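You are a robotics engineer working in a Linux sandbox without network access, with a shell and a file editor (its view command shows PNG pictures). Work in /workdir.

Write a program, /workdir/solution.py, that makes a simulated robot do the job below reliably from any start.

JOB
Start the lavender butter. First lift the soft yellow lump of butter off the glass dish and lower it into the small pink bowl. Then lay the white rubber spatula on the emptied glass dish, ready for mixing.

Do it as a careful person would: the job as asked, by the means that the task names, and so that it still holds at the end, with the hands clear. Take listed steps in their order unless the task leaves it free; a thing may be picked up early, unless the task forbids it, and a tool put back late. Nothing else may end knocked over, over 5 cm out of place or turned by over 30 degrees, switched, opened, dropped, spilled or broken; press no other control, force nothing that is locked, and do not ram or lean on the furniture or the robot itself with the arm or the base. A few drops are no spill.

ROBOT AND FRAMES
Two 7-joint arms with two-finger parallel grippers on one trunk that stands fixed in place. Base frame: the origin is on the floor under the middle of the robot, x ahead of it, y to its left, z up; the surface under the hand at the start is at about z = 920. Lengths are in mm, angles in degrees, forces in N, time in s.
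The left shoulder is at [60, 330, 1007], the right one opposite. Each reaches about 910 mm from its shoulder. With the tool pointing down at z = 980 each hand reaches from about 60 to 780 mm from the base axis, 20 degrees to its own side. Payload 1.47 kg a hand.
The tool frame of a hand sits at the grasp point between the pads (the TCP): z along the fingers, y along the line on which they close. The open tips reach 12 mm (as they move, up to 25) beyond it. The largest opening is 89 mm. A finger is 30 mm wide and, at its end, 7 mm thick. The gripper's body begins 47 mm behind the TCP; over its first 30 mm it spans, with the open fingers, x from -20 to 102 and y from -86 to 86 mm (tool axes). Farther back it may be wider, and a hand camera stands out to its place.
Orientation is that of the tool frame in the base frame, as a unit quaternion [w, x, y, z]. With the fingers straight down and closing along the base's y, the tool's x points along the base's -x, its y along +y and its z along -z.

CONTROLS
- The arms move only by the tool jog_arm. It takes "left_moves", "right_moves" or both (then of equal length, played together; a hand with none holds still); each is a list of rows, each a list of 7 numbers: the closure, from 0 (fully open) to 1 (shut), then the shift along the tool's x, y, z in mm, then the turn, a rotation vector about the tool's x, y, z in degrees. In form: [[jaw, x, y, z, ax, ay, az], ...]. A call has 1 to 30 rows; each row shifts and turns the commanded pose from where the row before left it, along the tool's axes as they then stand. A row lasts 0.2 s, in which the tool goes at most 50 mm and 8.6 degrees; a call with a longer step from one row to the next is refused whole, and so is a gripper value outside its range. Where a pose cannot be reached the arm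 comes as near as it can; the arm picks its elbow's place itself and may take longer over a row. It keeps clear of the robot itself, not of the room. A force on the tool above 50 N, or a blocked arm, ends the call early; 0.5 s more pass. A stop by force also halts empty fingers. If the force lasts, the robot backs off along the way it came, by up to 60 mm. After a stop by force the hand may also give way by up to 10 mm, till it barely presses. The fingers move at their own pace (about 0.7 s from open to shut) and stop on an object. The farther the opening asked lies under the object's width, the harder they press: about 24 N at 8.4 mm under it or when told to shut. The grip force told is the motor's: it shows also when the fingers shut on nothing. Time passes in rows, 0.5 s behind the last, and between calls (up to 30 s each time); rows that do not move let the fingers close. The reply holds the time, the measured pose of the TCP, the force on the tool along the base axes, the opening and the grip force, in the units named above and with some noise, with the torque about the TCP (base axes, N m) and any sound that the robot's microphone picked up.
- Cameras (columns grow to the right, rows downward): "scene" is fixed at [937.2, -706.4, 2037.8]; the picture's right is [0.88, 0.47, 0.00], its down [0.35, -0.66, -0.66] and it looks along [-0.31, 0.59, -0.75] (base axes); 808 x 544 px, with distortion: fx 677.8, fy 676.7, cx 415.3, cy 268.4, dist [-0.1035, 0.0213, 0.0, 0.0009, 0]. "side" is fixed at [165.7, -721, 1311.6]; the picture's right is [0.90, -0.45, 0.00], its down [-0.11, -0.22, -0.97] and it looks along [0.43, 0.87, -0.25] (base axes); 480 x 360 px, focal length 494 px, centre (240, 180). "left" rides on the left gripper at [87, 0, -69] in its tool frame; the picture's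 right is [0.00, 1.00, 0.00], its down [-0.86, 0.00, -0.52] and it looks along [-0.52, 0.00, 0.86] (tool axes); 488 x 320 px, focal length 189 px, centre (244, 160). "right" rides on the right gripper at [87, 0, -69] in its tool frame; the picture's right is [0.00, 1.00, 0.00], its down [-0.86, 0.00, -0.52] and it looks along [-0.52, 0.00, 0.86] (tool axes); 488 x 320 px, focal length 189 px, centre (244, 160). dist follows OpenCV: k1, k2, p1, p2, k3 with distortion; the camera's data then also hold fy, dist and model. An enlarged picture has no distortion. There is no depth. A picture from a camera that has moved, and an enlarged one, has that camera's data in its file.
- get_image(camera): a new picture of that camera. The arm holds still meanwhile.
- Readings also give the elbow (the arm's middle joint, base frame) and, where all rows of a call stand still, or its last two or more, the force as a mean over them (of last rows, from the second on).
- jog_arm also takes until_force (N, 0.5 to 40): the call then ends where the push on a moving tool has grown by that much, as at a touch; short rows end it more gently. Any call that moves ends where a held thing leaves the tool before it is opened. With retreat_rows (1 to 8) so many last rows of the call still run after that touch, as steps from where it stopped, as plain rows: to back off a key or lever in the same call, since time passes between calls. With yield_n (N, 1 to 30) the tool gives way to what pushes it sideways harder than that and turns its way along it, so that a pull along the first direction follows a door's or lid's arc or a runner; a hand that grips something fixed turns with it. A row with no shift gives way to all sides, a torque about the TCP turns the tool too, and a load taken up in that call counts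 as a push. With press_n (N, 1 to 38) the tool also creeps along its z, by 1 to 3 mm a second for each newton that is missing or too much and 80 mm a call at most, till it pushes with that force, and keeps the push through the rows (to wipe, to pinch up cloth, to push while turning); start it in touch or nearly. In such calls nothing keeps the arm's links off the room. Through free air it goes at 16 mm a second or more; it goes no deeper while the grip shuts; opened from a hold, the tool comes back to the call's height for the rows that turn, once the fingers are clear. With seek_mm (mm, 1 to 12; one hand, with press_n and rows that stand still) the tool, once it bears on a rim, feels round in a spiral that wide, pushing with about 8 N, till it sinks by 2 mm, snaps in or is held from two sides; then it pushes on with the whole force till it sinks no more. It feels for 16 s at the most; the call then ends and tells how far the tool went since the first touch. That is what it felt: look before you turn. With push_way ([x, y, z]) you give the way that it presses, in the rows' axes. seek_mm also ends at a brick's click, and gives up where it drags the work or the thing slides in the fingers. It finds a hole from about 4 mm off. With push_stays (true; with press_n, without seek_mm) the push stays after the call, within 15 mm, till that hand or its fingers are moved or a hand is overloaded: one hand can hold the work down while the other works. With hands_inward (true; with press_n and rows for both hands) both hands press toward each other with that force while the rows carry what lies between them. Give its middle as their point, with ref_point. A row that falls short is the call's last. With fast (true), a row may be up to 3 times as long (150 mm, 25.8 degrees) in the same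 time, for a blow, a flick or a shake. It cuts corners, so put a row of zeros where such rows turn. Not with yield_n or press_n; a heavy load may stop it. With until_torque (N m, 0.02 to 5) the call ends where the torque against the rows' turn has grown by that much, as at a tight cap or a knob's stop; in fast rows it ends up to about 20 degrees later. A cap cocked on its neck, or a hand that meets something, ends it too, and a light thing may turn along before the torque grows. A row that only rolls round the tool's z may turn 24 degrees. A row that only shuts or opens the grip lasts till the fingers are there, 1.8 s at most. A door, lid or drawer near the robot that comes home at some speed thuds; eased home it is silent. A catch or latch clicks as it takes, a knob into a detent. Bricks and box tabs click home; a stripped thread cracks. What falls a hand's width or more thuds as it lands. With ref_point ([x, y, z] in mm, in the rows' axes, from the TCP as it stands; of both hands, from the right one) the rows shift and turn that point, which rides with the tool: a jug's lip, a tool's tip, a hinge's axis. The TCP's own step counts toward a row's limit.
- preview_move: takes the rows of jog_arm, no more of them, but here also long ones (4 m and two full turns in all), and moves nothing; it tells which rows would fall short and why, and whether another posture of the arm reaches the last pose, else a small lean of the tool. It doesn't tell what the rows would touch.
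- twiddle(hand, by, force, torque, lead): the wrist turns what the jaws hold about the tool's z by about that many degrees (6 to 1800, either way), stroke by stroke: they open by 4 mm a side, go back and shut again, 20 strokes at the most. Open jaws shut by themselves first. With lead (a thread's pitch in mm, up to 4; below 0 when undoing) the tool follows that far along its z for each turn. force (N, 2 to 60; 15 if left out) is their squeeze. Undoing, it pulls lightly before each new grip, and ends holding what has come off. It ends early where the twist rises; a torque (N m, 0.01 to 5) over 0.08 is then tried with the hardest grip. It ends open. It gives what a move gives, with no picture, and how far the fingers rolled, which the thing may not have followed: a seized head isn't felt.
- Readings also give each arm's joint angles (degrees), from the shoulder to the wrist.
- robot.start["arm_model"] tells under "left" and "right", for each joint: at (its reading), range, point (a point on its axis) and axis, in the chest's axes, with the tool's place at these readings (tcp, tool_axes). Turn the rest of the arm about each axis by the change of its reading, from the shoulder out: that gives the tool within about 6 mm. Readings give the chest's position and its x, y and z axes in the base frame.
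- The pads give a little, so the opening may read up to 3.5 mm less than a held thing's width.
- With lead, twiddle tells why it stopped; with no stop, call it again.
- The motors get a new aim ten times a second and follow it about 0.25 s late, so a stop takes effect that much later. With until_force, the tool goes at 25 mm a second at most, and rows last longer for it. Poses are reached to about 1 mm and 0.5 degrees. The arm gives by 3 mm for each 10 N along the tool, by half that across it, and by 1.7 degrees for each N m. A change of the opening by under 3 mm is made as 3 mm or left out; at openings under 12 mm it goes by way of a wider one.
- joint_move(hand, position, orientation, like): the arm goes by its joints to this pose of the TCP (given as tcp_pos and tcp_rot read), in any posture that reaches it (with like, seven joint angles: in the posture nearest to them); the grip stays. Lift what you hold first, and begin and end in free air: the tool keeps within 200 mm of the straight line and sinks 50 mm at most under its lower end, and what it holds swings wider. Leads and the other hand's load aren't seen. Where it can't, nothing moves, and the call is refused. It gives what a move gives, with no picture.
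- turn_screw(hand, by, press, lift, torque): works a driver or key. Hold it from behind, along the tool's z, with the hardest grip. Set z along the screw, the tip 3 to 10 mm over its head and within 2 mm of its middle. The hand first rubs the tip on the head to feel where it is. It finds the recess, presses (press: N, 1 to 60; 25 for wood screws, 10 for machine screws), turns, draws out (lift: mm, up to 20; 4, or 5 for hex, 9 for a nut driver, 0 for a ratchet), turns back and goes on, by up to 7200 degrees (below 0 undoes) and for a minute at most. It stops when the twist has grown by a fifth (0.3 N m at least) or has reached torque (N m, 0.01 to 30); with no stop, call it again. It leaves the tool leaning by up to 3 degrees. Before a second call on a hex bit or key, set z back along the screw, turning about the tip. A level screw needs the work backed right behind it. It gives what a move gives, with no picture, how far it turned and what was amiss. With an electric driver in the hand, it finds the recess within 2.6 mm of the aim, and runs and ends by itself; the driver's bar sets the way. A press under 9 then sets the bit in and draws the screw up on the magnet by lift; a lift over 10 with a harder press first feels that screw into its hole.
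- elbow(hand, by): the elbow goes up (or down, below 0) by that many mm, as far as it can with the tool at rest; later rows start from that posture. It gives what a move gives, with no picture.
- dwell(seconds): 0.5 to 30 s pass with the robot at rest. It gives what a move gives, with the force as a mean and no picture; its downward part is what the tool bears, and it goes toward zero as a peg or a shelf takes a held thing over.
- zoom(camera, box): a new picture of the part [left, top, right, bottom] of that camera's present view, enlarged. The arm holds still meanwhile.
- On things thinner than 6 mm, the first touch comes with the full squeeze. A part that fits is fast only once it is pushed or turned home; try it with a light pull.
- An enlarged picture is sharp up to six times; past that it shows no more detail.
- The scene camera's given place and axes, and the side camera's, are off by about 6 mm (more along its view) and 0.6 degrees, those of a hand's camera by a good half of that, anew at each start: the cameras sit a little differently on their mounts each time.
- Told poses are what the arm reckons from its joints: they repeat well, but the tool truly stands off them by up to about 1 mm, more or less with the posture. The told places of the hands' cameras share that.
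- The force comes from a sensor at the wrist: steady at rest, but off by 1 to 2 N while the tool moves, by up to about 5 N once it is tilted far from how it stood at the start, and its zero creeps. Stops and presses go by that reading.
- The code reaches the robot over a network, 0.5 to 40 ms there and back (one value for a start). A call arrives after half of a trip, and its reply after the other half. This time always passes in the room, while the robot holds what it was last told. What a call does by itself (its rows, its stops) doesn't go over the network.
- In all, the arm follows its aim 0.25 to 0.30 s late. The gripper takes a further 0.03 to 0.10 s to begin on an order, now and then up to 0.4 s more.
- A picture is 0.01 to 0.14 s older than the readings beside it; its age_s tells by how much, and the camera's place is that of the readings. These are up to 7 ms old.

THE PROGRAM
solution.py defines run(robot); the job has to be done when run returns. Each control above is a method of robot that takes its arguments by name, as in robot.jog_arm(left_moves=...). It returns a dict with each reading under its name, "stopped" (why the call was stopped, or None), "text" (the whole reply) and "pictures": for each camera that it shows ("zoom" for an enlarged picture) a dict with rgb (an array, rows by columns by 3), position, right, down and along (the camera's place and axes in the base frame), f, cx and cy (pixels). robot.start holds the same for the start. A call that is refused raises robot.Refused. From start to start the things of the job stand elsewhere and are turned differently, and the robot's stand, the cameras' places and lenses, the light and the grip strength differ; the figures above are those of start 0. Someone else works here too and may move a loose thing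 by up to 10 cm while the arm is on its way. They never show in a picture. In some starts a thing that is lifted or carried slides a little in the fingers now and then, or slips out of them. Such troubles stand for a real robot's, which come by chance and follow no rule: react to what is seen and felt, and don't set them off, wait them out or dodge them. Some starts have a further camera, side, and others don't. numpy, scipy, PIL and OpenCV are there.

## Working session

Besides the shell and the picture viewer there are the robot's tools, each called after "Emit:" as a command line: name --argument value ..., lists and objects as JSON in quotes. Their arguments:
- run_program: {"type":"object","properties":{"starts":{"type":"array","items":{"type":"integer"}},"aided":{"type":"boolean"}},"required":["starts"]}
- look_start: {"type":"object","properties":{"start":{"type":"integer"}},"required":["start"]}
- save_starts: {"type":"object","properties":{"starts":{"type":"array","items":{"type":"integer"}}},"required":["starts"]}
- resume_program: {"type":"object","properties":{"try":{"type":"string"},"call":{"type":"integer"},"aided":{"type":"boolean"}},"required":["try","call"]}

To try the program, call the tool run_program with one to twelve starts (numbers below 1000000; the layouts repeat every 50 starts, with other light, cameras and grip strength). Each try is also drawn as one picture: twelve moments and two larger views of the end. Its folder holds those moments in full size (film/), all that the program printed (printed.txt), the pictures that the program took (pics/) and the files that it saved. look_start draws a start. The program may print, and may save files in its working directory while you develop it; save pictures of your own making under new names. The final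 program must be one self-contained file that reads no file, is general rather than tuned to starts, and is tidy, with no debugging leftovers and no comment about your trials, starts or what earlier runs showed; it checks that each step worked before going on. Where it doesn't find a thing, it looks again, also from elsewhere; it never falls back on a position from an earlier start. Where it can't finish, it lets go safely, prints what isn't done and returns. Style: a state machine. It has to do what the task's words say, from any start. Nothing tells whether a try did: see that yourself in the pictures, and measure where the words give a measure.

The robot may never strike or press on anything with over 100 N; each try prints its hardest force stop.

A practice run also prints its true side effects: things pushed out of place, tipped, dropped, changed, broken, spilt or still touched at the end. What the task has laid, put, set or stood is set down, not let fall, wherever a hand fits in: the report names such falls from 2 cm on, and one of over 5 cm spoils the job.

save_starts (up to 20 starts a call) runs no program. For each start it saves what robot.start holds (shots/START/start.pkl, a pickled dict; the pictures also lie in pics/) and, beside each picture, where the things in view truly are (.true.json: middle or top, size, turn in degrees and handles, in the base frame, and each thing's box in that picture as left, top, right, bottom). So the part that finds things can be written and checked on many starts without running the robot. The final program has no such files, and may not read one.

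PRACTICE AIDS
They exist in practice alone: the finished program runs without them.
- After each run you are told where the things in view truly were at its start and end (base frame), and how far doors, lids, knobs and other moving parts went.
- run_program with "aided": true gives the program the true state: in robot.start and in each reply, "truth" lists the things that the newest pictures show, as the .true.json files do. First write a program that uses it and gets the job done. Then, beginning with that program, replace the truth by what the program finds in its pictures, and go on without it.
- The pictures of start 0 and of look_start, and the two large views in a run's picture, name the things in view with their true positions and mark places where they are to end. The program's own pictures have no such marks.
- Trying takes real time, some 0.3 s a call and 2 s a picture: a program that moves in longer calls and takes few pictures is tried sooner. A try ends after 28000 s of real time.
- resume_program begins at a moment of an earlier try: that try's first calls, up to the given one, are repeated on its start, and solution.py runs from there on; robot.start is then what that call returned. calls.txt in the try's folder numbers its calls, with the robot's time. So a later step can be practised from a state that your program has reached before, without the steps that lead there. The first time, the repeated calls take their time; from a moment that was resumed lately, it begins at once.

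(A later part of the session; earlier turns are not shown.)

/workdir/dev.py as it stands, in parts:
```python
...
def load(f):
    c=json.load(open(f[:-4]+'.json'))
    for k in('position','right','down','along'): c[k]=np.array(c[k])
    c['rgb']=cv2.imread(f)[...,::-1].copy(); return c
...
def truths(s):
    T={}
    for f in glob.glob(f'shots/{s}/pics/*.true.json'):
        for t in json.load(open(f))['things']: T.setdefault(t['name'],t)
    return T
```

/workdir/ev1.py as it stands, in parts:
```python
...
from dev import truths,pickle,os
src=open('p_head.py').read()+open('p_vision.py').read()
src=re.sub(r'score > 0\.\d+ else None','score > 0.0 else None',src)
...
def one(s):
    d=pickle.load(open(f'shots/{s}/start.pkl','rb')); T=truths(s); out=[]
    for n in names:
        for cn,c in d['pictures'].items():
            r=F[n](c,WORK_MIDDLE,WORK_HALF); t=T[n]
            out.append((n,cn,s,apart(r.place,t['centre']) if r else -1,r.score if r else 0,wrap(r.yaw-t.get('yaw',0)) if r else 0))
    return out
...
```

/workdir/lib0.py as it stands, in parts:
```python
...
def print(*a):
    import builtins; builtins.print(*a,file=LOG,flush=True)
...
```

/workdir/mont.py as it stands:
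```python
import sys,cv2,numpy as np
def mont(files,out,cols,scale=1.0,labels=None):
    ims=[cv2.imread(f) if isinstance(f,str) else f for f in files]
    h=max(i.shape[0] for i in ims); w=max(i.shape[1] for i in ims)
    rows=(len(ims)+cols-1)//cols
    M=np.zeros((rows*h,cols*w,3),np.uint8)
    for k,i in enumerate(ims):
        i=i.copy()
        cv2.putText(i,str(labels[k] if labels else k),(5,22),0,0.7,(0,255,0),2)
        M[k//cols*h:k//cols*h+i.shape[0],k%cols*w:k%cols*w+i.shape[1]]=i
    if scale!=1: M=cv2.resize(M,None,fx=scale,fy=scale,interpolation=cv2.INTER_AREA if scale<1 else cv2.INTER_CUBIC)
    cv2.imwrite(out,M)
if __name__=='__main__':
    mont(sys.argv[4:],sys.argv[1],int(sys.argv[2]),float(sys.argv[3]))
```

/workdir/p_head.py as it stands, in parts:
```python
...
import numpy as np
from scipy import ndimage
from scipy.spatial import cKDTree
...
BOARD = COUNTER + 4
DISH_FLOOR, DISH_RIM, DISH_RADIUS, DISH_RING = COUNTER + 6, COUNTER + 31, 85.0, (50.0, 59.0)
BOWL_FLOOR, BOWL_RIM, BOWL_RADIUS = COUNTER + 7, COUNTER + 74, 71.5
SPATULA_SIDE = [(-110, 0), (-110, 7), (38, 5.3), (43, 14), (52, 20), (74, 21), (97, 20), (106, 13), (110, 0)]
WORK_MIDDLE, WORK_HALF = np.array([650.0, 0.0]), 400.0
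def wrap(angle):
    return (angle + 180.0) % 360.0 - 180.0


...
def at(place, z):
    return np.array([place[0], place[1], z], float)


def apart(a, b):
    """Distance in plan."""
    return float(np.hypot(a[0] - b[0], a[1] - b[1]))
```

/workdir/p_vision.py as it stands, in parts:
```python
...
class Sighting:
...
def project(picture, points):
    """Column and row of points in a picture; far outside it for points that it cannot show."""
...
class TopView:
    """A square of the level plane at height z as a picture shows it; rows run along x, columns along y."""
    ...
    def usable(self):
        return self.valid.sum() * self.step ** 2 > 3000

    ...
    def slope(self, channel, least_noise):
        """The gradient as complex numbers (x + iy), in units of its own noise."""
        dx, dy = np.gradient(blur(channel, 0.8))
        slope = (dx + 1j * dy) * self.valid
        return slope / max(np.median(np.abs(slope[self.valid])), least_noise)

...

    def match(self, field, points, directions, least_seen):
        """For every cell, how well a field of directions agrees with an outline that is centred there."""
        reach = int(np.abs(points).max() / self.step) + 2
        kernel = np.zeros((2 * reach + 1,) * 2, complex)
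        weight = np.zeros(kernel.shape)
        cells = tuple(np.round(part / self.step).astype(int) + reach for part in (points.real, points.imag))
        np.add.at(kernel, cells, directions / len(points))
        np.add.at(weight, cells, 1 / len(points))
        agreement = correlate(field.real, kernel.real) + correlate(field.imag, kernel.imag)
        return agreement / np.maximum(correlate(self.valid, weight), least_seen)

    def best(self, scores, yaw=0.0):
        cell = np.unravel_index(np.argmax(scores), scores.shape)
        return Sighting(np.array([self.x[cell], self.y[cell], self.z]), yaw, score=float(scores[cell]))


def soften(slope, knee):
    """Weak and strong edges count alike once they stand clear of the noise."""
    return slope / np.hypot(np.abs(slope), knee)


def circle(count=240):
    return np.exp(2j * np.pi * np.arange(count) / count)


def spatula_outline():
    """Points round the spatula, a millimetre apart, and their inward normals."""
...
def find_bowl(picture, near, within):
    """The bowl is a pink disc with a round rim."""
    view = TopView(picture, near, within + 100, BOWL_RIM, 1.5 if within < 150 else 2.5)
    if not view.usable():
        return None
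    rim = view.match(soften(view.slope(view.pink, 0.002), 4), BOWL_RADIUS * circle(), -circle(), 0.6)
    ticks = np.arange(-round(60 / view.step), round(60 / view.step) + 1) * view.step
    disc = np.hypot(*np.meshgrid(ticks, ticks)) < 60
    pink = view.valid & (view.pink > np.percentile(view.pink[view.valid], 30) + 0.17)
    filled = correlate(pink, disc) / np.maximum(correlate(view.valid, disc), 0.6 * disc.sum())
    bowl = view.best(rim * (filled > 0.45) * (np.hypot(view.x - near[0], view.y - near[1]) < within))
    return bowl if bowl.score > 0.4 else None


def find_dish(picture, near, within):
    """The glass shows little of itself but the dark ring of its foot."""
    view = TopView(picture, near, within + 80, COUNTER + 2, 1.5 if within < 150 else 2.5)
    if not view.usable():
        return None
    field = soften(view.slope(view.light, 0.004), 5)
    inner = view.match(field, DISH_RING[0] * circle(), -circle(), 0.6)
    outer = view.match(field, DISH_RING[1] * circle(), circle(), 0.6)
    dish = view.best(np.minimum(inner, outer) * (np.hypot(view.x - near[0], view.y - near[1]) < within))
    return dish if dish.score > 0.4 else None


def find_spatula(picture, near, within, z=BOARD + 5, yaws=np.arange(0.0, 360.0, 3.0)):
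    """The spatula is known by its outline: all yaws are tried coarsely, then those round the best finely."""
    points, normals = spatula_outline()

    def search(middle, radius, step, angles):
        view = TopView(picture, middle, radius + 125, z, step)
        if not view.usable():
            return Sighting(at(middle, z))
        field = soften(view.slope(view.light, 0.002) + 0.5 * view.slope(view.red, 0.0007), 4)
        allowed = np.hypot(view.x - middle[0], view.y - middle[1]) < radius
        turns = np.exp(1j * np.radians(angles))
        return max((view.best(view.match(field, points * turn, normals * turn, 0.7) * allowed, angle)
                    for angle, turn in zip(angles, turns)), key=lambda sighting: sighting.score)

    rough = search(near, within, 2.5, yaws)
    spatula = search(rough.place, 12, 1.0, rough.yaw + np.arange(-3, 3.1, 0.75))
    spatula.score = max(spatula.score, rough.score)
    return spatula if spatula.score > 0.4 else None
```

```bash
cd /workdir; top -bn1 | head -12; cat /tmp/bash_jobs.1000/8b4c61ab62c2/stdout
```

```text
top - 12:13:08 up 52 min,  0 users,  load average: 1.45, 1.58, 0.91
Tasks: 84 total, 2 running, 82 sleep, 0 d-sleep, 0 stopped, 0 zombie
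%Cpu(s): 50.0 us,  0.0 sy,  0.0 ni, 50.0 id,  0.0 wa,  0.0 hi,  0.0 si,  0.0 st 
MiB Mem :   3984.7 total,   3626.4 free,    384.4 used,    190.9 buff/cache     
MiB Swap:      0.0 total,      0.0 free,      0.0 used.   3600.3 avail Mem 

  PID USER      PR  NI    VIRT    RES    SHR S  %CPU  %MEM     TIME+ COMMAND
 1923 agent     20   0  467940  86124  19004 R 100.0   2.1   9:39.46 python3.13
    1 root      10 -10   65264  13052   9956 S   0.0   0.3   0:09.03 process_a+
    2 root      20   0       0      0      0 S   0.0   0.0   0:00.00 kthreadd
    3 root      20   0       0      0      0 S   0.0   0.0   0:00.00 pool_work+
    4 root       0 -20       0      0      0 I   0.0   0.0   0:00.00 kworker/R+
```

```bash
sleep 60; cat /tmp/bash_jobs.1000/8b4c61ab62c2/stdout /tmp/bash_jobs.1000/8b4c61ab62c2/stderr; ls /tmp/bash_jobs.1000/8b4c61ab62c2
```

```text
multiprocessing.pool.RemoteTraceback: 
"""
Traceback (most recent call last):
  File "/workdir/ev1.py", line 14, in one
    r=F[n](c,WORK_MIDDLE,WORK_HALF); t=T[n]
                                       ~^^^
KeyError: 'small bowl'
"""

The above exception was the direct cause of the following exception:

Traceback (most recent call last):
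  File "/workdir/ev1.py", line 18, in <module>
    R=sum(Pool(2).map(one,sorted(int(x) for x in os.listdir('shots'))),[])
          ~~~~~~~~~~~^^^^^^^^^^^^^^^^^^^^^^^^^^^^^^^^^^^^^^^^^^^^^^^^^
KeyError: 'small bowl'
pid
rc
stderr
stdout
waiter
```

```bash
cd /workdir; python3 - <<'E'
s=open('dev.py').read()
s=s.replace("    return T\n","    if 'small bowl' not in T: T['small bowl']={'centre':T['pink bowl']['top']}\n    return T\n")
open('dev.py','w').write(s)
s=open('p_vision.py').read()
a=s.index("    def match(self"); b=s.index("    def best(self")
s=s[:a]+'''    def matcher(self, field, least_seen):
        """Gives a function that tells, for every cell, how well the field agrees with an outline centred there."""
        size = self.x.shape[0]
        padded = (fft.next_fast_len(size + int(120 / self.step)),) * 2
        field_spectrum = fft.fft2(field.astype(np.complex64), padded)
        valid_spectrum = fft.rfft2(self.valid.astype(np.float32), padded)

        def match(points, normals):
            cells = tuple(np.round(part / self.step).astype(int) for part in (points.real, points.imag))
            kernel, weight = np.zeros(padded, np.complex64), np.zeros(padded, np.float32)
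            np.add.at(kernel, cells, normals / len(points))
            np.add.at(weight, cells, 1 / len(points))
            agreement = fft.ifft2(field_spectrum * fft.fft2(kernel).conj()).real
            seen = fft.irfft2(valid_spectrum * fft.rfft2(weight).conj(), padded)
            return (agreement / np.maximum(seen, least_seen))[:size, :size]
        return match

'''+s[b:]
s=s.replace("view.match(soften(view.slope(view.pink, 0.002), 4), BOWL_RADIUS * circle(), -circle(), 0.6)","view.matcher(soften(view.slope(view.pink, 0.002), 4), 0.6)(BOWL_RADIUS * circle(), -circle())")
s=s.replace('''    field = soften(view.slope(view.light, 0.004), 5)
    inner = view.match(field, DISH_RING[0] * circle(), -circle(), 0.6)
    outer = view.match(field, DISH_RING[1] * circle(), circle(), 0.6)
''','''    match = view.matcher(soften(view.slope(view.light, 0.004), 5), 0.6)
    inner, outer = match(DISH_RING[0] * circle(), -circle()), match(DISH_RING[1] * circle(), circle())
''')
s=s.replace("field = soften(view.slope(view.light, 0.002) + 0.5 * view.slope(view.red, 0.0007), 4)","match = view.matcher(soften(view.slope(view.light, 0.002) + 0.5 * view.slope(view.red, 0.0007), 4), 0.7)")
s=s.replace("view.match(field, points * turn, normals * turn, 0.7)","match(points * turn, normals * turn)")
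s=s.replace("rough = search(near, within, 2.5, yaws)","rough = search(near, within, 3.0, yaws)").replace("np.arange(0.0, 360.0, 3.0)):","np.arange(0.0, 360.0, 4.0)):")
open('p_vision.py','w').write(s)
s=open('p_head.py').read().replace("from scipy import ndimage","from scipy import fft, ndimage"); open('p_head.py','w').write(s)
E
export OMP_NUM_THREADS=1 OPENBLAS_NUM_THREADS=1; timeout 550 python3 ev1.py butter bowl dish spat
```

```text
butter lump scene good 50 err med/max 11.9 27.2 scores [2112. 2252. 2260. 2284. 2296.] med 2788.00 bad []
butter lump side good 21 err med/max 7.5 19.7 scores [1624. 2620. 2816. 2940. 3000.] med 3524.00 bad [(54, 397, 2632.0), (0, 383, 1768.0), (69, 302, 1712.0), (51, 212, 1708.0), (2, 396, 1520.0), (61, 420, 1384.0)]
butter lump left good 50 err med/max 9.5 26.5 scores [1108. 2248. 2336. 2372. 2416.] med 2682.00 bad []
butter lump right good 50 err med/max 7.7 15.8 scores [2236. 2244. 2280. 2292. 2292.] med 2416.00 bad []
small bowl scene good 50 err med/max 11.6 32.0 scores [0.71 0.79 0.8  0.81 0.82] med 0.94 bad []
small bowl side good 50 err med/max 8.1 32.3 scores [0.25 0.4  0.42 0.42 0.44] med 0.63 bad []
small bowl left good 50 err med/max 4.6 15.0 scores [0.75 0.76 0.78 0.78 0.78] med 0.92 bad []
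small bowl right good 50 err med/max 6.2 20.0 scores [0.44 0.5  0.52 0.54 0.55] med 0.86 bad []
glass dish scene good 50 err med/max 12.5 22.0 scores [0.45 0.64 0.69 0.74 0.76] med 0.92 bad []
glass dish side good 50 err med/max 7.6 22.6 scores [0.37 0.41 0.47 0.53 0.54] med 0.65 bad []
glass dish left good 50 err med/max 4.3 14.0 scores [0.71 0.75 0.78 0.8  0.81] med 0.88 bad []
glass dish right good 50 err med/max 4.3 11.3 scores [0.62 0.73 0.86 0.86 0.87] med 0.91 bad []
rubber spatula scene good 48 err med/max 10.7 19.2 scores [0.8  0.82 0.82 0.86 0.87] med 0.94 bad [(19, 458, 0.67), (12, 518, 0.63)]
rubber spatula side good 49 err med/max 6.7 29.5 scores [0.74 0.75 0.77 0.8  0.81] med 0.89 bad [(13, 463, 0.68)]
rubber spatula left good 14 err med/max 5.4 12.1 scores [0.61 0.62 0.64 0.67 0.69] med 0.70 bad [(9, 500, 0.71), (4, 517, 0.67), (50, 433, 0.66), (6, 404, 0.65), (19, 444, 0.64), (56, 526, 0.64)]
rubber spatula right good 26 err med/max 7.2 17.0 scores [0.56 0.59 0.63 0.64 0.65] med 0.72 bad [(56, 412, 0.69), (20, 448, 0.69), (26, 464, 0.68), (9, 476, 0.67), (51, 528, 0.66), (29, 378, 0.66)]
44.98915958404541
```

```bash
cd /workdir; python3 - <<'E'
s=open('p_vision.py').read()
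a=s.index("        turns = np.exp(1j"); b=s.index("    rough = search")
s=s[:a]+'''
        def best_at(angle):
            turn = np.exp(1j * np.radians(angle))
            handle, blade = (match(points[part] * turn, normals[part] * turn) for part in (~in_blade, in_blade))
            return view.best((0.25 * (handle + blade) + 0.5 * np.minimum(handle, blade)) * allowed, angle)
        return max(map(best_at, angles), key=lambda sighting: sighting.score)

'''+s[b:]
s=s.replace("    points, normals = spatula_outline()\n","    points, normals = spatula_outline()\n    in_blade = points.real > NECK\n")
open('p_vision.py','w').write(s)
s=open('p_head.py').read().replace("SPATULA_SIDE = [(-110, 0), (-110, 7), (38, 5.3)","NECK = 38.0           # where the blade begins, from the spatula's middle\nSPATULA_SIDE = [(-110, 0), (-110, 7), (NECK, 5.3)"); open('p_head.py','w').write(s)
E
export OMP_NUM_THREADS=1 OPENBLAS_NUM_THREADS=1; timeout 550 python3 ev1.py spat
cat > o2.py <<'E'
from dev import *
import sys
exec(open('p_head.py').read()+open('p_vision.py').read().replace('score > 0.4 else','score>0 else'))
ims=[]
for s,cn in[(19,'scene'),(12,'scene'),(13,'side'),(9,'left'),(56,'right'),(20,'right')]:
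    c=pickle.load(open(f'shots/{s}/start.pkl','rb'))['pictures'][cn]; r=find_spatula(c,WORK_MIDDLE,WORK_HALF)
    im=c['rgb'][...,::-1].copy(); p,_=spatula_outline(); p=p*np.exp(1j*np.radians(r.yaw)); u,v=project(c,r.place+np.stack([p.real,p.imag,0*p.real],-1))
    for a,b in list(zip(u,v))[::8]: cv2.circle(im,(int(a),int(b)),0,(0,0,255))
    ims.append(im); print(s,cn,r)
mont(ims,'v/a.png',3,0.7)
E
python3 o2.py
```

```text
rubber spatula scene good 48 err med/max 10.7 19.2 scores [0.75 0.75 0.76 0.79 0.82] med 0.92 bad [(19, 458, 0.65), (12, 518, 0.61)]
rubber spatula side good 50 err med/max 7.1 30.4 scores [0.63 0.64 0.72 0.74 0.75] med 0.85 bad []
rubber spatula left good 12 err med/max 6.7 13.4 scores [0.59 0.59 0.61 0.66 0.66] med 0.67 bad [(9, 500, 0.66), (6, 404, 0.62), (4, 515, 0.62), (8, 452, 0.61), (19, 446, 0.61), (56, 407, 0.61)]
rubber spatula right good 16 err med/max 7.4 17.0 scores [0.58 0.62 0.63 0.64 0.65] med 0.72 bad [(56, 412, 0.69), (20, 448, 0.68), (9, 469, 0.65), (29, 376, 0.64), (51, 528, 0.63), (6, 413, 0.63)]
63.88949990272522
19 scene Sighting(place=array([348.,  -8., 929.]), yaw=np.float64(275.25), width=0.0, score=0.6463630199432373)
12 scene Sighting(place=array([359., -21., 929.]), yaw=np.float64(276.0), width=0.0, score=0.6134158372879028)
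13 side Sighting(place=array([794., 114., 929.]), yaw=np.float64(20.0), width=0.0, score=0.7178030014038086)
9 left Sighting(place=array([343., 136., 929.]), yaw=np.float64(269.75), width=0.0, score=0.6609880924224854)
56 right Sighting(place=array([345.,  28., 929.]), yaw=np.float64(274.25), width=0.0, score=0.685855507850647)
20 right Sighting(place=array([350.,  30., 929.]), yaw=np.float64(274.25), width=0.0, score=0.6820523738861084)
```

View /workdir/v/a.png

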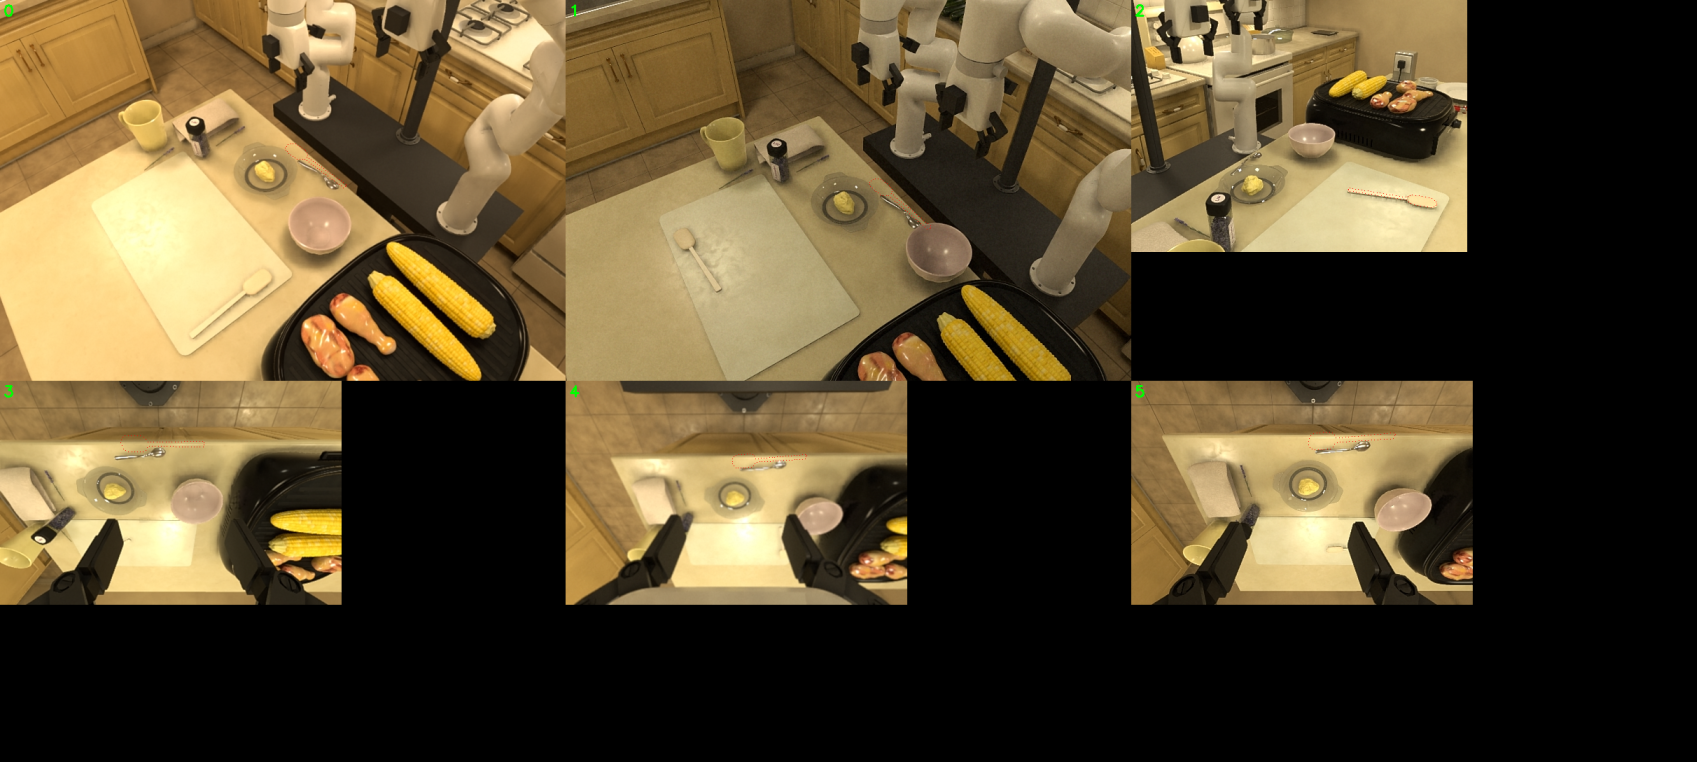

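```bash
cd /workdir; python3 - <<'E'
s=open('p_vision.py').read()
a=s.index("def find_spatula")
s=s[:a]+'''def find_spatula(picture, near, within, z=BOARD + 5, yaws=np.arange(0.0, 360.0, 3.0)):
    """The spatula is known by its outline: all yaws are tried coarsely, then the best few places finely."""
    points, normals = spatula_outline()
    in_blade, on_left = points.real > NECK, points.imag > 0
    quarters = [(in_blade == blade) & (on_left == left) for blade in (False, True) for left in (False, True)]

    def search(middle, radius, step, angles, parts):
        """The best place for each yaw, best first; a weak part of the outline weighs most."""
        view = TopView(picture, middle, radius + 125, z, step)
        if not view.usable():
            return [Sighting(at(middle, z))]
        match = view.matcher(soften(view.slope(view.light, 0.002) + 0.5 * view.slope(view.red, 0.0007), 4), 0.7)
        allowed = np.hypot(view.x - middle[0], view.y - middle[1]) < radius
        found = []
        for angle in angles:
            turn = np.exp(1j * np.radians(angle))
            scores = np.array([match(points[part] * turn, normals[part] * turn) for part in parts])
            found.append(view.best((scores.mean(0) + scores.min(0)) / 2 * allowed, angle))
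        return sorted(found, key=lambda sighting: -sighting.score)

    guesses = []
    for guess in search(near, within, 2.5, yaws, [in_blade, ~in_blade]):
        if all(abs(wrap(guess.yaw - other.yaw)) > 7 or apart(guess.place, other.place) > 30 for other in guesses):
            guesses.append(guess)
    spatula = max((search(guess.place, 12, 1.25, guess.yaw + np.arange(-2.25, 2.3, 0.75), quarters)[0]
                   for guess in guesses[:5]), key=lambda sighting: sighting.score)
    return spatula if spatula.score > 0.4 else None

'''
open('p_vision.py','w').write(s)
E
export OMP_NUM_THREADS=1 OPENBLAS_NUM_THREADS=1; timeout 550 python3 ev1.py spat; python3 - <<'E'
from dev import *
exec(open('p_head.py').read()+open('p_vision.py').read().replace('score > 0.4 else','score>0 else'))
for f in sorted(glob.glob('runs/003_start7/pics/*.png')):
    if any(k in f for k in('004_','005_','009_','031_','032_')): print(f,find_spatula(load(f),[677,-100],100))
for s in (0,13,7,12):
  for f in sorted(glob.glob(f'runs/006_start{s}/pics/*.png')):
    if ('left' in f or 'right' in f) and '000_' not in f and int(f.split('/')[-1][:3])<16: print(f,find_spatula(load(f),truths(s)['rubber spatula']['centre'],100),truths(s)['rubber spatula']['centre'])
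E
```

```text
rubber spatula scene good 48 err med/max 11.3 19.4 scores [0.7  0.74 0.75 0.77 0.8 ] med 0.91 bad [(19, 457, 0.44), (12, 518, 0.39)]
rubber spatula side good 50 err med/max 6.7 30.9 scores [0.52 0.54 0.59 0.68 0.68] med 0.82 bad []
rubber spatula left good 22 err med/max 6.8 20.8 scores [0.37 0.42 0.43 0.44 0.44] med 0.55 bad [(61, 407, 0.41), (12, 545, 0.39), (56, 406, 0.38), (6, 406, 0.37), (7, 363, 0.37), (65, 466, 0.37)]
rubber spatula right good 30 err med/max 7.1 17.0 scores [0.33 0.33 0.34 0.38 0.38] med 0.49 bad [(20, 448, 0.39), (56, 412, 0.37), (19, 545, 0.37), (14, 522, 0.35), (67, 493, 0.35), (51, 528, 0.34)]
126.24148941040039
runs/003_start7/pics/004_zoom.png Sighting(place=array([ 678.25, -105.  ,  929.  ]), yaw=np.float64(297.0), width=0.0, score=0.9675006866455078)
runs/003_start7/pics/005_zoom.png Sighting(place=array([ 678.25, -101.25,  929.  ]), yaw=np.float64(297.75), width=0.0, score=0.958539605140686)
runs/003_start7/pics/009_left.png Sighting(place=array([ 675.75, -100.  ,  929.  ]), yaw=np.float64(295.5), width=0.0, score=0.8527379035949707)
runs/003_start7/pics/031_left.png Sighting(place=array([ 674.5, -100. ,  929. ]), yaw=np.float64(296.25), width=0.0, score=0.9398247599601746)
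runs/003_start7/pics/032_zoom.png Sighting(place=array([ 674.5 , -101.25,  929.  ]), yaw=np.float64(296.25), width=0.0, score=0.9771237969398499)
runs/006_start0/pics/006_left.png Sighting(place=array([831.25,   9.75, 929.  ]), yaw=np.float64(-0.75), width=0.0, score=0.6323553323745728) [835.0, 11.0, 928.0]
runs/006_start0/pics/012_left.png Sighting(place=array([833.75,  11.  , 929.  ]), yaw=np.float64(-0.75), width=0.0, score=0.7174570560455322) [835.0, 11.0, 928.0]
runs/006_start0/pics/015_left.png Sighting(place=array([925.,  16., 929.]), yaw=np.float64(13.5), width=0.0, score=0.32682764530181885) [835.0, 11.0, 928.0]
runs/006_start13/pics/006_left.png Sighting(place=array([797.25, 102.  , 929.  ]), yaw=np.float64(20.25), width=0.0, score=0.6015177965164185) [796.0, 102.0, 928.0]
runs/006_start13/pics/011_left.png Sighting(place=array([703.5 ,  65.75, 929.  ]), yaw=np.float64(9.0), width=0.0, score=0.28282684087753296) [796.0, 102.0, 928.0]
runs/006_start13/pics/015_left.png Sighting(place=array([834.75, 115.75, 929.  ]), yaw=np.float64(21.0), width=0.0, score=0.2293887585401535) [796.0, 102.0, 928.0]
runs/006_start7/pics/006_right.png Sighting(place=array([ 677. , -107.5,  929. ]), yaw=np.float64(297.0), width=0.0, score=0.8785426616668701) [677.0, -100.0, 928.0]
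runs/006_start7/pics/011_right.png Sighting(place=array([ 677., -105.,  929.]), yaw=np.float64(296.25), width=0.0, score=0.9159020185470581) [677.0, -100.0, 928.0]
runs/006_start7/pics/015_right.png Sighting(place=array([ 609.5, -137.5,  929. ]), yaw=np.float64(86.25), width=0.0, score=0.3203713893890381) [677.0, -100.0, 928.0]
runs/006_start12/pics/006_right.png Sighting(place=array([ 868.25, -122.5 ,  929.  ]), yaw=np.float64(276.0), width=0.0, score=0.8152815103530884) [867.0, -120.0, 928.0]
runs/006_start12/pics/011_right.png Sighting(place=array([ 900.75, -140.  ,  929.  ]), yaw=np.float64(93.75), width=0.0, score=0.25944867730140686) [867.0, -120.0, 928.0]
runs/006_start12/pics/015_right.png Sighting(place=array([ 812. , -122.5,  929. ]), yaw=np.float64(267.0), width=0.0, score=0.42562389373779297) [867.0, -120.0, 928.0]
```

```bash
cd /workdir && ls && cat p_head.py && cat p_vision.py
```

```text
dev.py
ev1.py
lib0.py
mont.py
o1.py
o2.py
p_head.py
p_vision.py
pics
reach.py
runs
shots
solution.py
start0
tbl.py
v
"""Start the lavender butter: the butter goes into the pink bowl, then the spatula onto the glass dish.

Lengths are in mm, angles in degrees, forces in N; places are in the base frame.
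"""
import itertools
from dataclasses import dataclass, replace

import cv2
import numpy as np
from scipy import fft, ndimage
from scipy.spatial import cKDTree
from scipy.spatial.transform import Rotation

UP = np.array([0.0, 0.0, 1.0])

# The things. Heights are nominal: every grip and every setting down finds its own by touch.
COUNTER = 920.0
BOARD = COUNTER + 4
DISH_FLOOR, DISH_RIM, DISH_RADIUS, DISH_RING = COUNTER + 6, COUNTER + 31, 85.0, (50.0, 59.0)
BOWL_FLOOR, BOWL_RIM, BOWL_RADIUS = COUNTER + 7, COUNTER + 74, 71.5
NECK = 38.0           # where the blade begins, from the spatula's middle
SPATULA_SIDE = [(-110, 0), (-110, 7), (NECK, 5.3), (43, 14), (52, 20), (74, 21), (97, 20), (106, 13), (110, 0)]
WORK_MIDDLE, WORK_HALF = np.array([650.0, 0.0]), 400.0


def wrap(angle):
    return (angle + 180.0) % 360.0 - 180.0


def heading(yaw):
    return np.array([np.cos(np.radians(yaw)), np.sin(np.radians(yaw)), 0.0])


def bearing(way):
    return float(np.degrees(np.arctan2(way[1], way[0])))


def at(place, z):
    return np.array([place[0], place[1], z], float)


def apart(a, b):
    """Distance in plan."""
    return float(np.hypot(a[0] - b[0], a[1] - b[1]))


# ---------------------------------------------------------------------------------------------- seeing

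@dataclass
class Sighting:
    place: np.ndarray
    yaw: float = 0.0      # of the long axis; for the spatula, from the handle to the blade
    width: float = 0.0
    score: float = 0.0


def project(picture, points):
    """Column and row of points in a picture; far outside it for points that it cannot show."""
    rays = points - picture["position"]
    depth = rays @ picture["along"]
    x, y = (rays @ picture[axis] / np.maximum(depth, 1.0) for axis in ("right", "down"))
    r2 = x * x + y * y
    hidden = depth < 1.0
    if picture.get("dist") is not None:
        k1, k2, p1, p2, k3 = picture["dist"]
        gain = 1 + r2 * (k1 + r2 * (k2 + r2 * k3))
        x, y = (x * gain + 2 * p1 * x * y + p2 * (r2 + 2 * x * x),
                y * gain + 2 * p2 * x * y + p1 * (r2 + 2 * y * y))
        hidden = hidden | (r2 > 1.5)
    column = picture["cx"] + picture["f"] * x
    row = picture["cy"] + picture.get("fy", picture["f"]) * y
    return np.where(hidden, -1e4, column), np.where(hidden, -1e4, row)


def blur(image, sigma):
    return cv2.GaussianBlur(image, (0, 0), sigma)


def correlate(image, kernel):
    return cv2.filter2D(image.astype(np.float32), -1, kernel.astype(np.float32), borderType=cv2.BORDER_CONSTANT)


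class TopView:
    """A square of the level plane at height z as a picture shows it; rows run along x, columns along y."""

    def __init__(self, picture, middle, half, z, step):
        self.step, self.z = step, z
        ticks = step * np.arange(-round(half / step), round(half / step) + 1)
        self.x, self.y = np.meshgrid(middle[0] + ticks, middle[1] + ticks, indexing="ij")
        column, row = project(picture, np.stack([self.x, self.y, np.full_like(self.x, z)], -1))
        rgb = picture["rgb"].astype(np.float32)
        self.seen = (column > 1) & (column < rgb.shape[1] - 2) & (row > 1) & (row < rgb.shape[0] - 2)
        pixels_per_step = step * picture["f"] / np.linalg.norm(at(middle, z) - picture["position"])
        rgb = cv2.remap(blur(rgb, max(0.6, 0.45 * pixels_per_step)), column.astype(np.float32),
                        row.astype(np.float32), cv2.INTER_LINEAR, borderMode=cv2.BORDER_REPLICATE)
        red, green, blue = np.moveaxis(np.log(rgb + 8), -1, 0)
        self.light = (red + green + blue) / 3
        self.red, self.yellow, self.pink = red - green, green - blue, red + blue - 2 * green
        level = np.percentile(self.light[self.seen], 75) if self.seen.any() else 0.0
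        self.black = self.seen & (self.light < level - 1.15)
        margin = int(np.ceil(2 + 2.5 / pixels_per_step))
        self.valid = self.seen & ~ndimage.binary_dilation(self.black, iterations=margin)

    def usable(self):
        return self.valid.sum() * self.step ** 2 > 3000

    def above_usual(self, channel):
        return channel - np.median(channel[self.valid])

    def slope(self, channel, least_noise):
        """The gradient as complex numbers (x + iy), in units of its own noise."""
        dx, dy = np.gradient(blur(channel, 0.8))
        slope = (dx + 1j * dy) * self.valid
        return slope / max(np.median(np.abs(slope[self.valid])), least_noise)

    def blobs(self, mask):
        """The connected parts of a mask, each as its cells' places in plan."""
        labels, count = ndimage.label(ndimage.binary_opening(mask & self.valid))
        for label in range(1, count + 1):
            cells = ndimage.binary_fill_holes(labels == label)
            yield np.stack([self.x[cells], self.y[cells]], -1)

    def matcher(self, field, least_seen):
        """Gives a function that tells, for every cell, how well the field agrees with an outline centred there."""
        size = self.x.shape[0]
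        padded = (fft.next_fast_len(size + int(120 / self.step)),) * 2
        field_spectrum = fft.fft2(field.astype(np.complex64), padded)
        valid_spectrum = fft.rfft2(self.valid.astype(np.float32), padded)

        def match(points, normals):
            cells = tuple(np.round(part / self.step).astype(int) for part in (points.real, points.imag))
            kernel, weight = np.zeros(padded, np.complex64), np.zeros(padded, np.float32)
            np.add.at(kernel, cells, normals / len(points))
            np.add.at(weight, cells, 1 / len(points))
            agreement = fft.ifft2(field_spectrum * fft.fft2(kernel).conj()).real
            seen = fft.irfft2(valid_spectrum * fft.rfft2(weight).conj(), padded)
            return (agreement / np.maximum(seen, least_seen))[:size, :size]
        return match

    def best(self, scores, yaw=0.0):
        cell = np.unravel_index(np.argmax(scores), scores.shape)
        return Sighting(np.array([self.x[cell], self.y[cell], self.z]), yaw, score=float(scores[cell]))


def soften(slope, knee):
    """Weak and strong edges count alike once they stand clear of the noise."""
    return slope / np.hypot(np.abs(slope), knee)


def circle(count=240):
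    return np.exp(2j * np.pi * np.arange(count) / count)


def spatula_outline():
    """Points round the spatula, a millimetre apart, and their inward normals."""
    corners = [complex(*corner) for corner in SPATULA_SIDE]
    corners += [corner.conjugate() for corner in corners[-2::-1]]
    points, normals = [], []
    for a, b in zip(corners, corners[1:]):
        count = round(abs(b - a))
        points += list(a + (b - a) * (np.arange(count) + 0.5) / count)
        normals += [-1j * (b - a) / abs(b - a)] * count
    return np.array(points), np.array(normals)


def find_butter(picture, near, within, z=COUNTER + 20):
    """The lump is a deep yellow patch of its own size; its yaw lies across its least width."""
    view = TopView(picture, near, within + 70, z, 1.0 if within < 150 else 2.0)
    if not view.usable():
        return None
    yellow = view.above_usual(blur(view.yellow, 1.0))
    found = []
    for cells in view.blobs(yellow > 0.2):
        area = len(cells) * view.step ** 2
        if not 700 < area < 5000 or apart(cells.mean(0), near) > within:
            continue
        yaws = np.arange(0.0, 180.0, 3.0)
        across = cells @ np.array([heading(yaw + 90)[:2] for yaw in yaws]).T
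        widths = np.ptp(across, axis=0)
        narrow = np.argmin(ndimage.gaussian_filter1d(widths, 3, mode="wrap"))
        if widths.max() < 105 and widths.min() > 20:
            offset = (across[:, narrow].max() + across[:, narrow].min()) / 2 - across[:, narrow].mean()
            place = at(cells.mean(0), z) + offset * heading(yaws[narrow] + 90)
            found.append(Sighting(place, yaws[narrow], widths[narrow], area))
    return min(found, key=lambda lump: apart(lump.place, near), default=None)


def find_bowl(picture, near, within):
    """The bowl is a pink disc with a round rim."""
    view = TopView(picture, near, within + 100, BOWL_RIM, 1.5 if within < 150 else 2.5)
    if not view.usable():
        return None
    rim = view.matcher(soften(view.slope(view.pink, 0.002), 4), 0.6)(BOWL_RADIUS * circle(), -circle())
    ticks = np.arange(-round(60 / view.step), round(60 / view.step) + 1) * view.step
    disc = np.hypot(*np.meshgrid(ticks, ticks)) < 60
    pink = view.valid & (view.pink > np.percentile(view.pink[view.valid], 30) + 0.17)
    filled = correlate(pink, disc) / np.maximum(correlate(view.valid, disc), 0.6 * disc.sum())
    bowl = view.best(rim * (filled > 0.45) * (np.hypot(view.x - near[0], view.y - near[1]) < within))
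    return bowl if bowl.score > 0.4 else None


def find_dish(picture, near, within):
    """The glass shows little of itself but the dark ring of its foot."""
    view = TopView(picture, near, within + 80, COUNTER + 2, 1.5 if within < 150 else 2.5)
    if not view.usable():
        return None
    match = view.matcher(soften(view.slope(view.light, 0.004), 5), 0.6)
    inner, outer = match(DISH_RING[0] * circle(), -circle()), match(DISH_RING[1] * circle(), circle())
    dish = view.best(np.minimum(inner, outer) * (np.hypot(view.x - near[0], view.y - near[1]) < within))
    return dish if dish.score > 0.4 else None


def find_spatula(picture, near, within, z=BOARD + 5, yaws=np.arange(0.0, 360.0, 3.0)):
    """The spatula is known by its outline: all yaws are tried coarsely, then the best few places finely."""
    points, normals = spatula_outline()
    in_blade, on_left = points.real > NECK, points.imag > 0
    quarters = [(in_blade == blade) & (on_left == left) for blade in (False, True) for left in (False, True)]

    def search(middle, radius, step, angles, parts):
        """The best place for each yaw, best first; a weak part of the outline weighs most."""
        view = TopView(picture, middle, radius + 125, z, step)
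        if not view.usable():
            return [Sighting(at(middle, z))]
        match = view.matcher(soften(view.slope(view.light, 0.002) + 0.5 * view.slope(view.red, 0.0007), 4), 0.7)
        allowed = np.hypot(view.x - middle[0], view.y - middle[1]) < radius
        found = []
        for angle in angles:
            turn = np.exp(1j * np.radians(angle))
            scores = np.array([match(points[part] * turn, normals[part] * turn) for part in parts])
            found.append(view.best((scores.mean(0) + scores.min(0)) / 2 * allowed, angle))
        return sorted(found, key=lambda sighting: -sighting.score)

    guesses = []
    for guess in search(near, within, 2.5, yaws, [in_blade, ~in_blade]):
        if all(abs(wrap(guess.yaw - other.yaw)) > 7 or apart(guess.place, other.place) > 30 for other in guesses):
            guesses.append(guess)
    spatula = max((search(guess.place, 12, 1.25, guess.yaw + np.arange(-2.25, 2.3, 0.75), quarters)[0]
                   for guess in guesses[:5]), key=lambda sighting: sighting.score)
    return spatula if spatula.score > 0.4 else None
```

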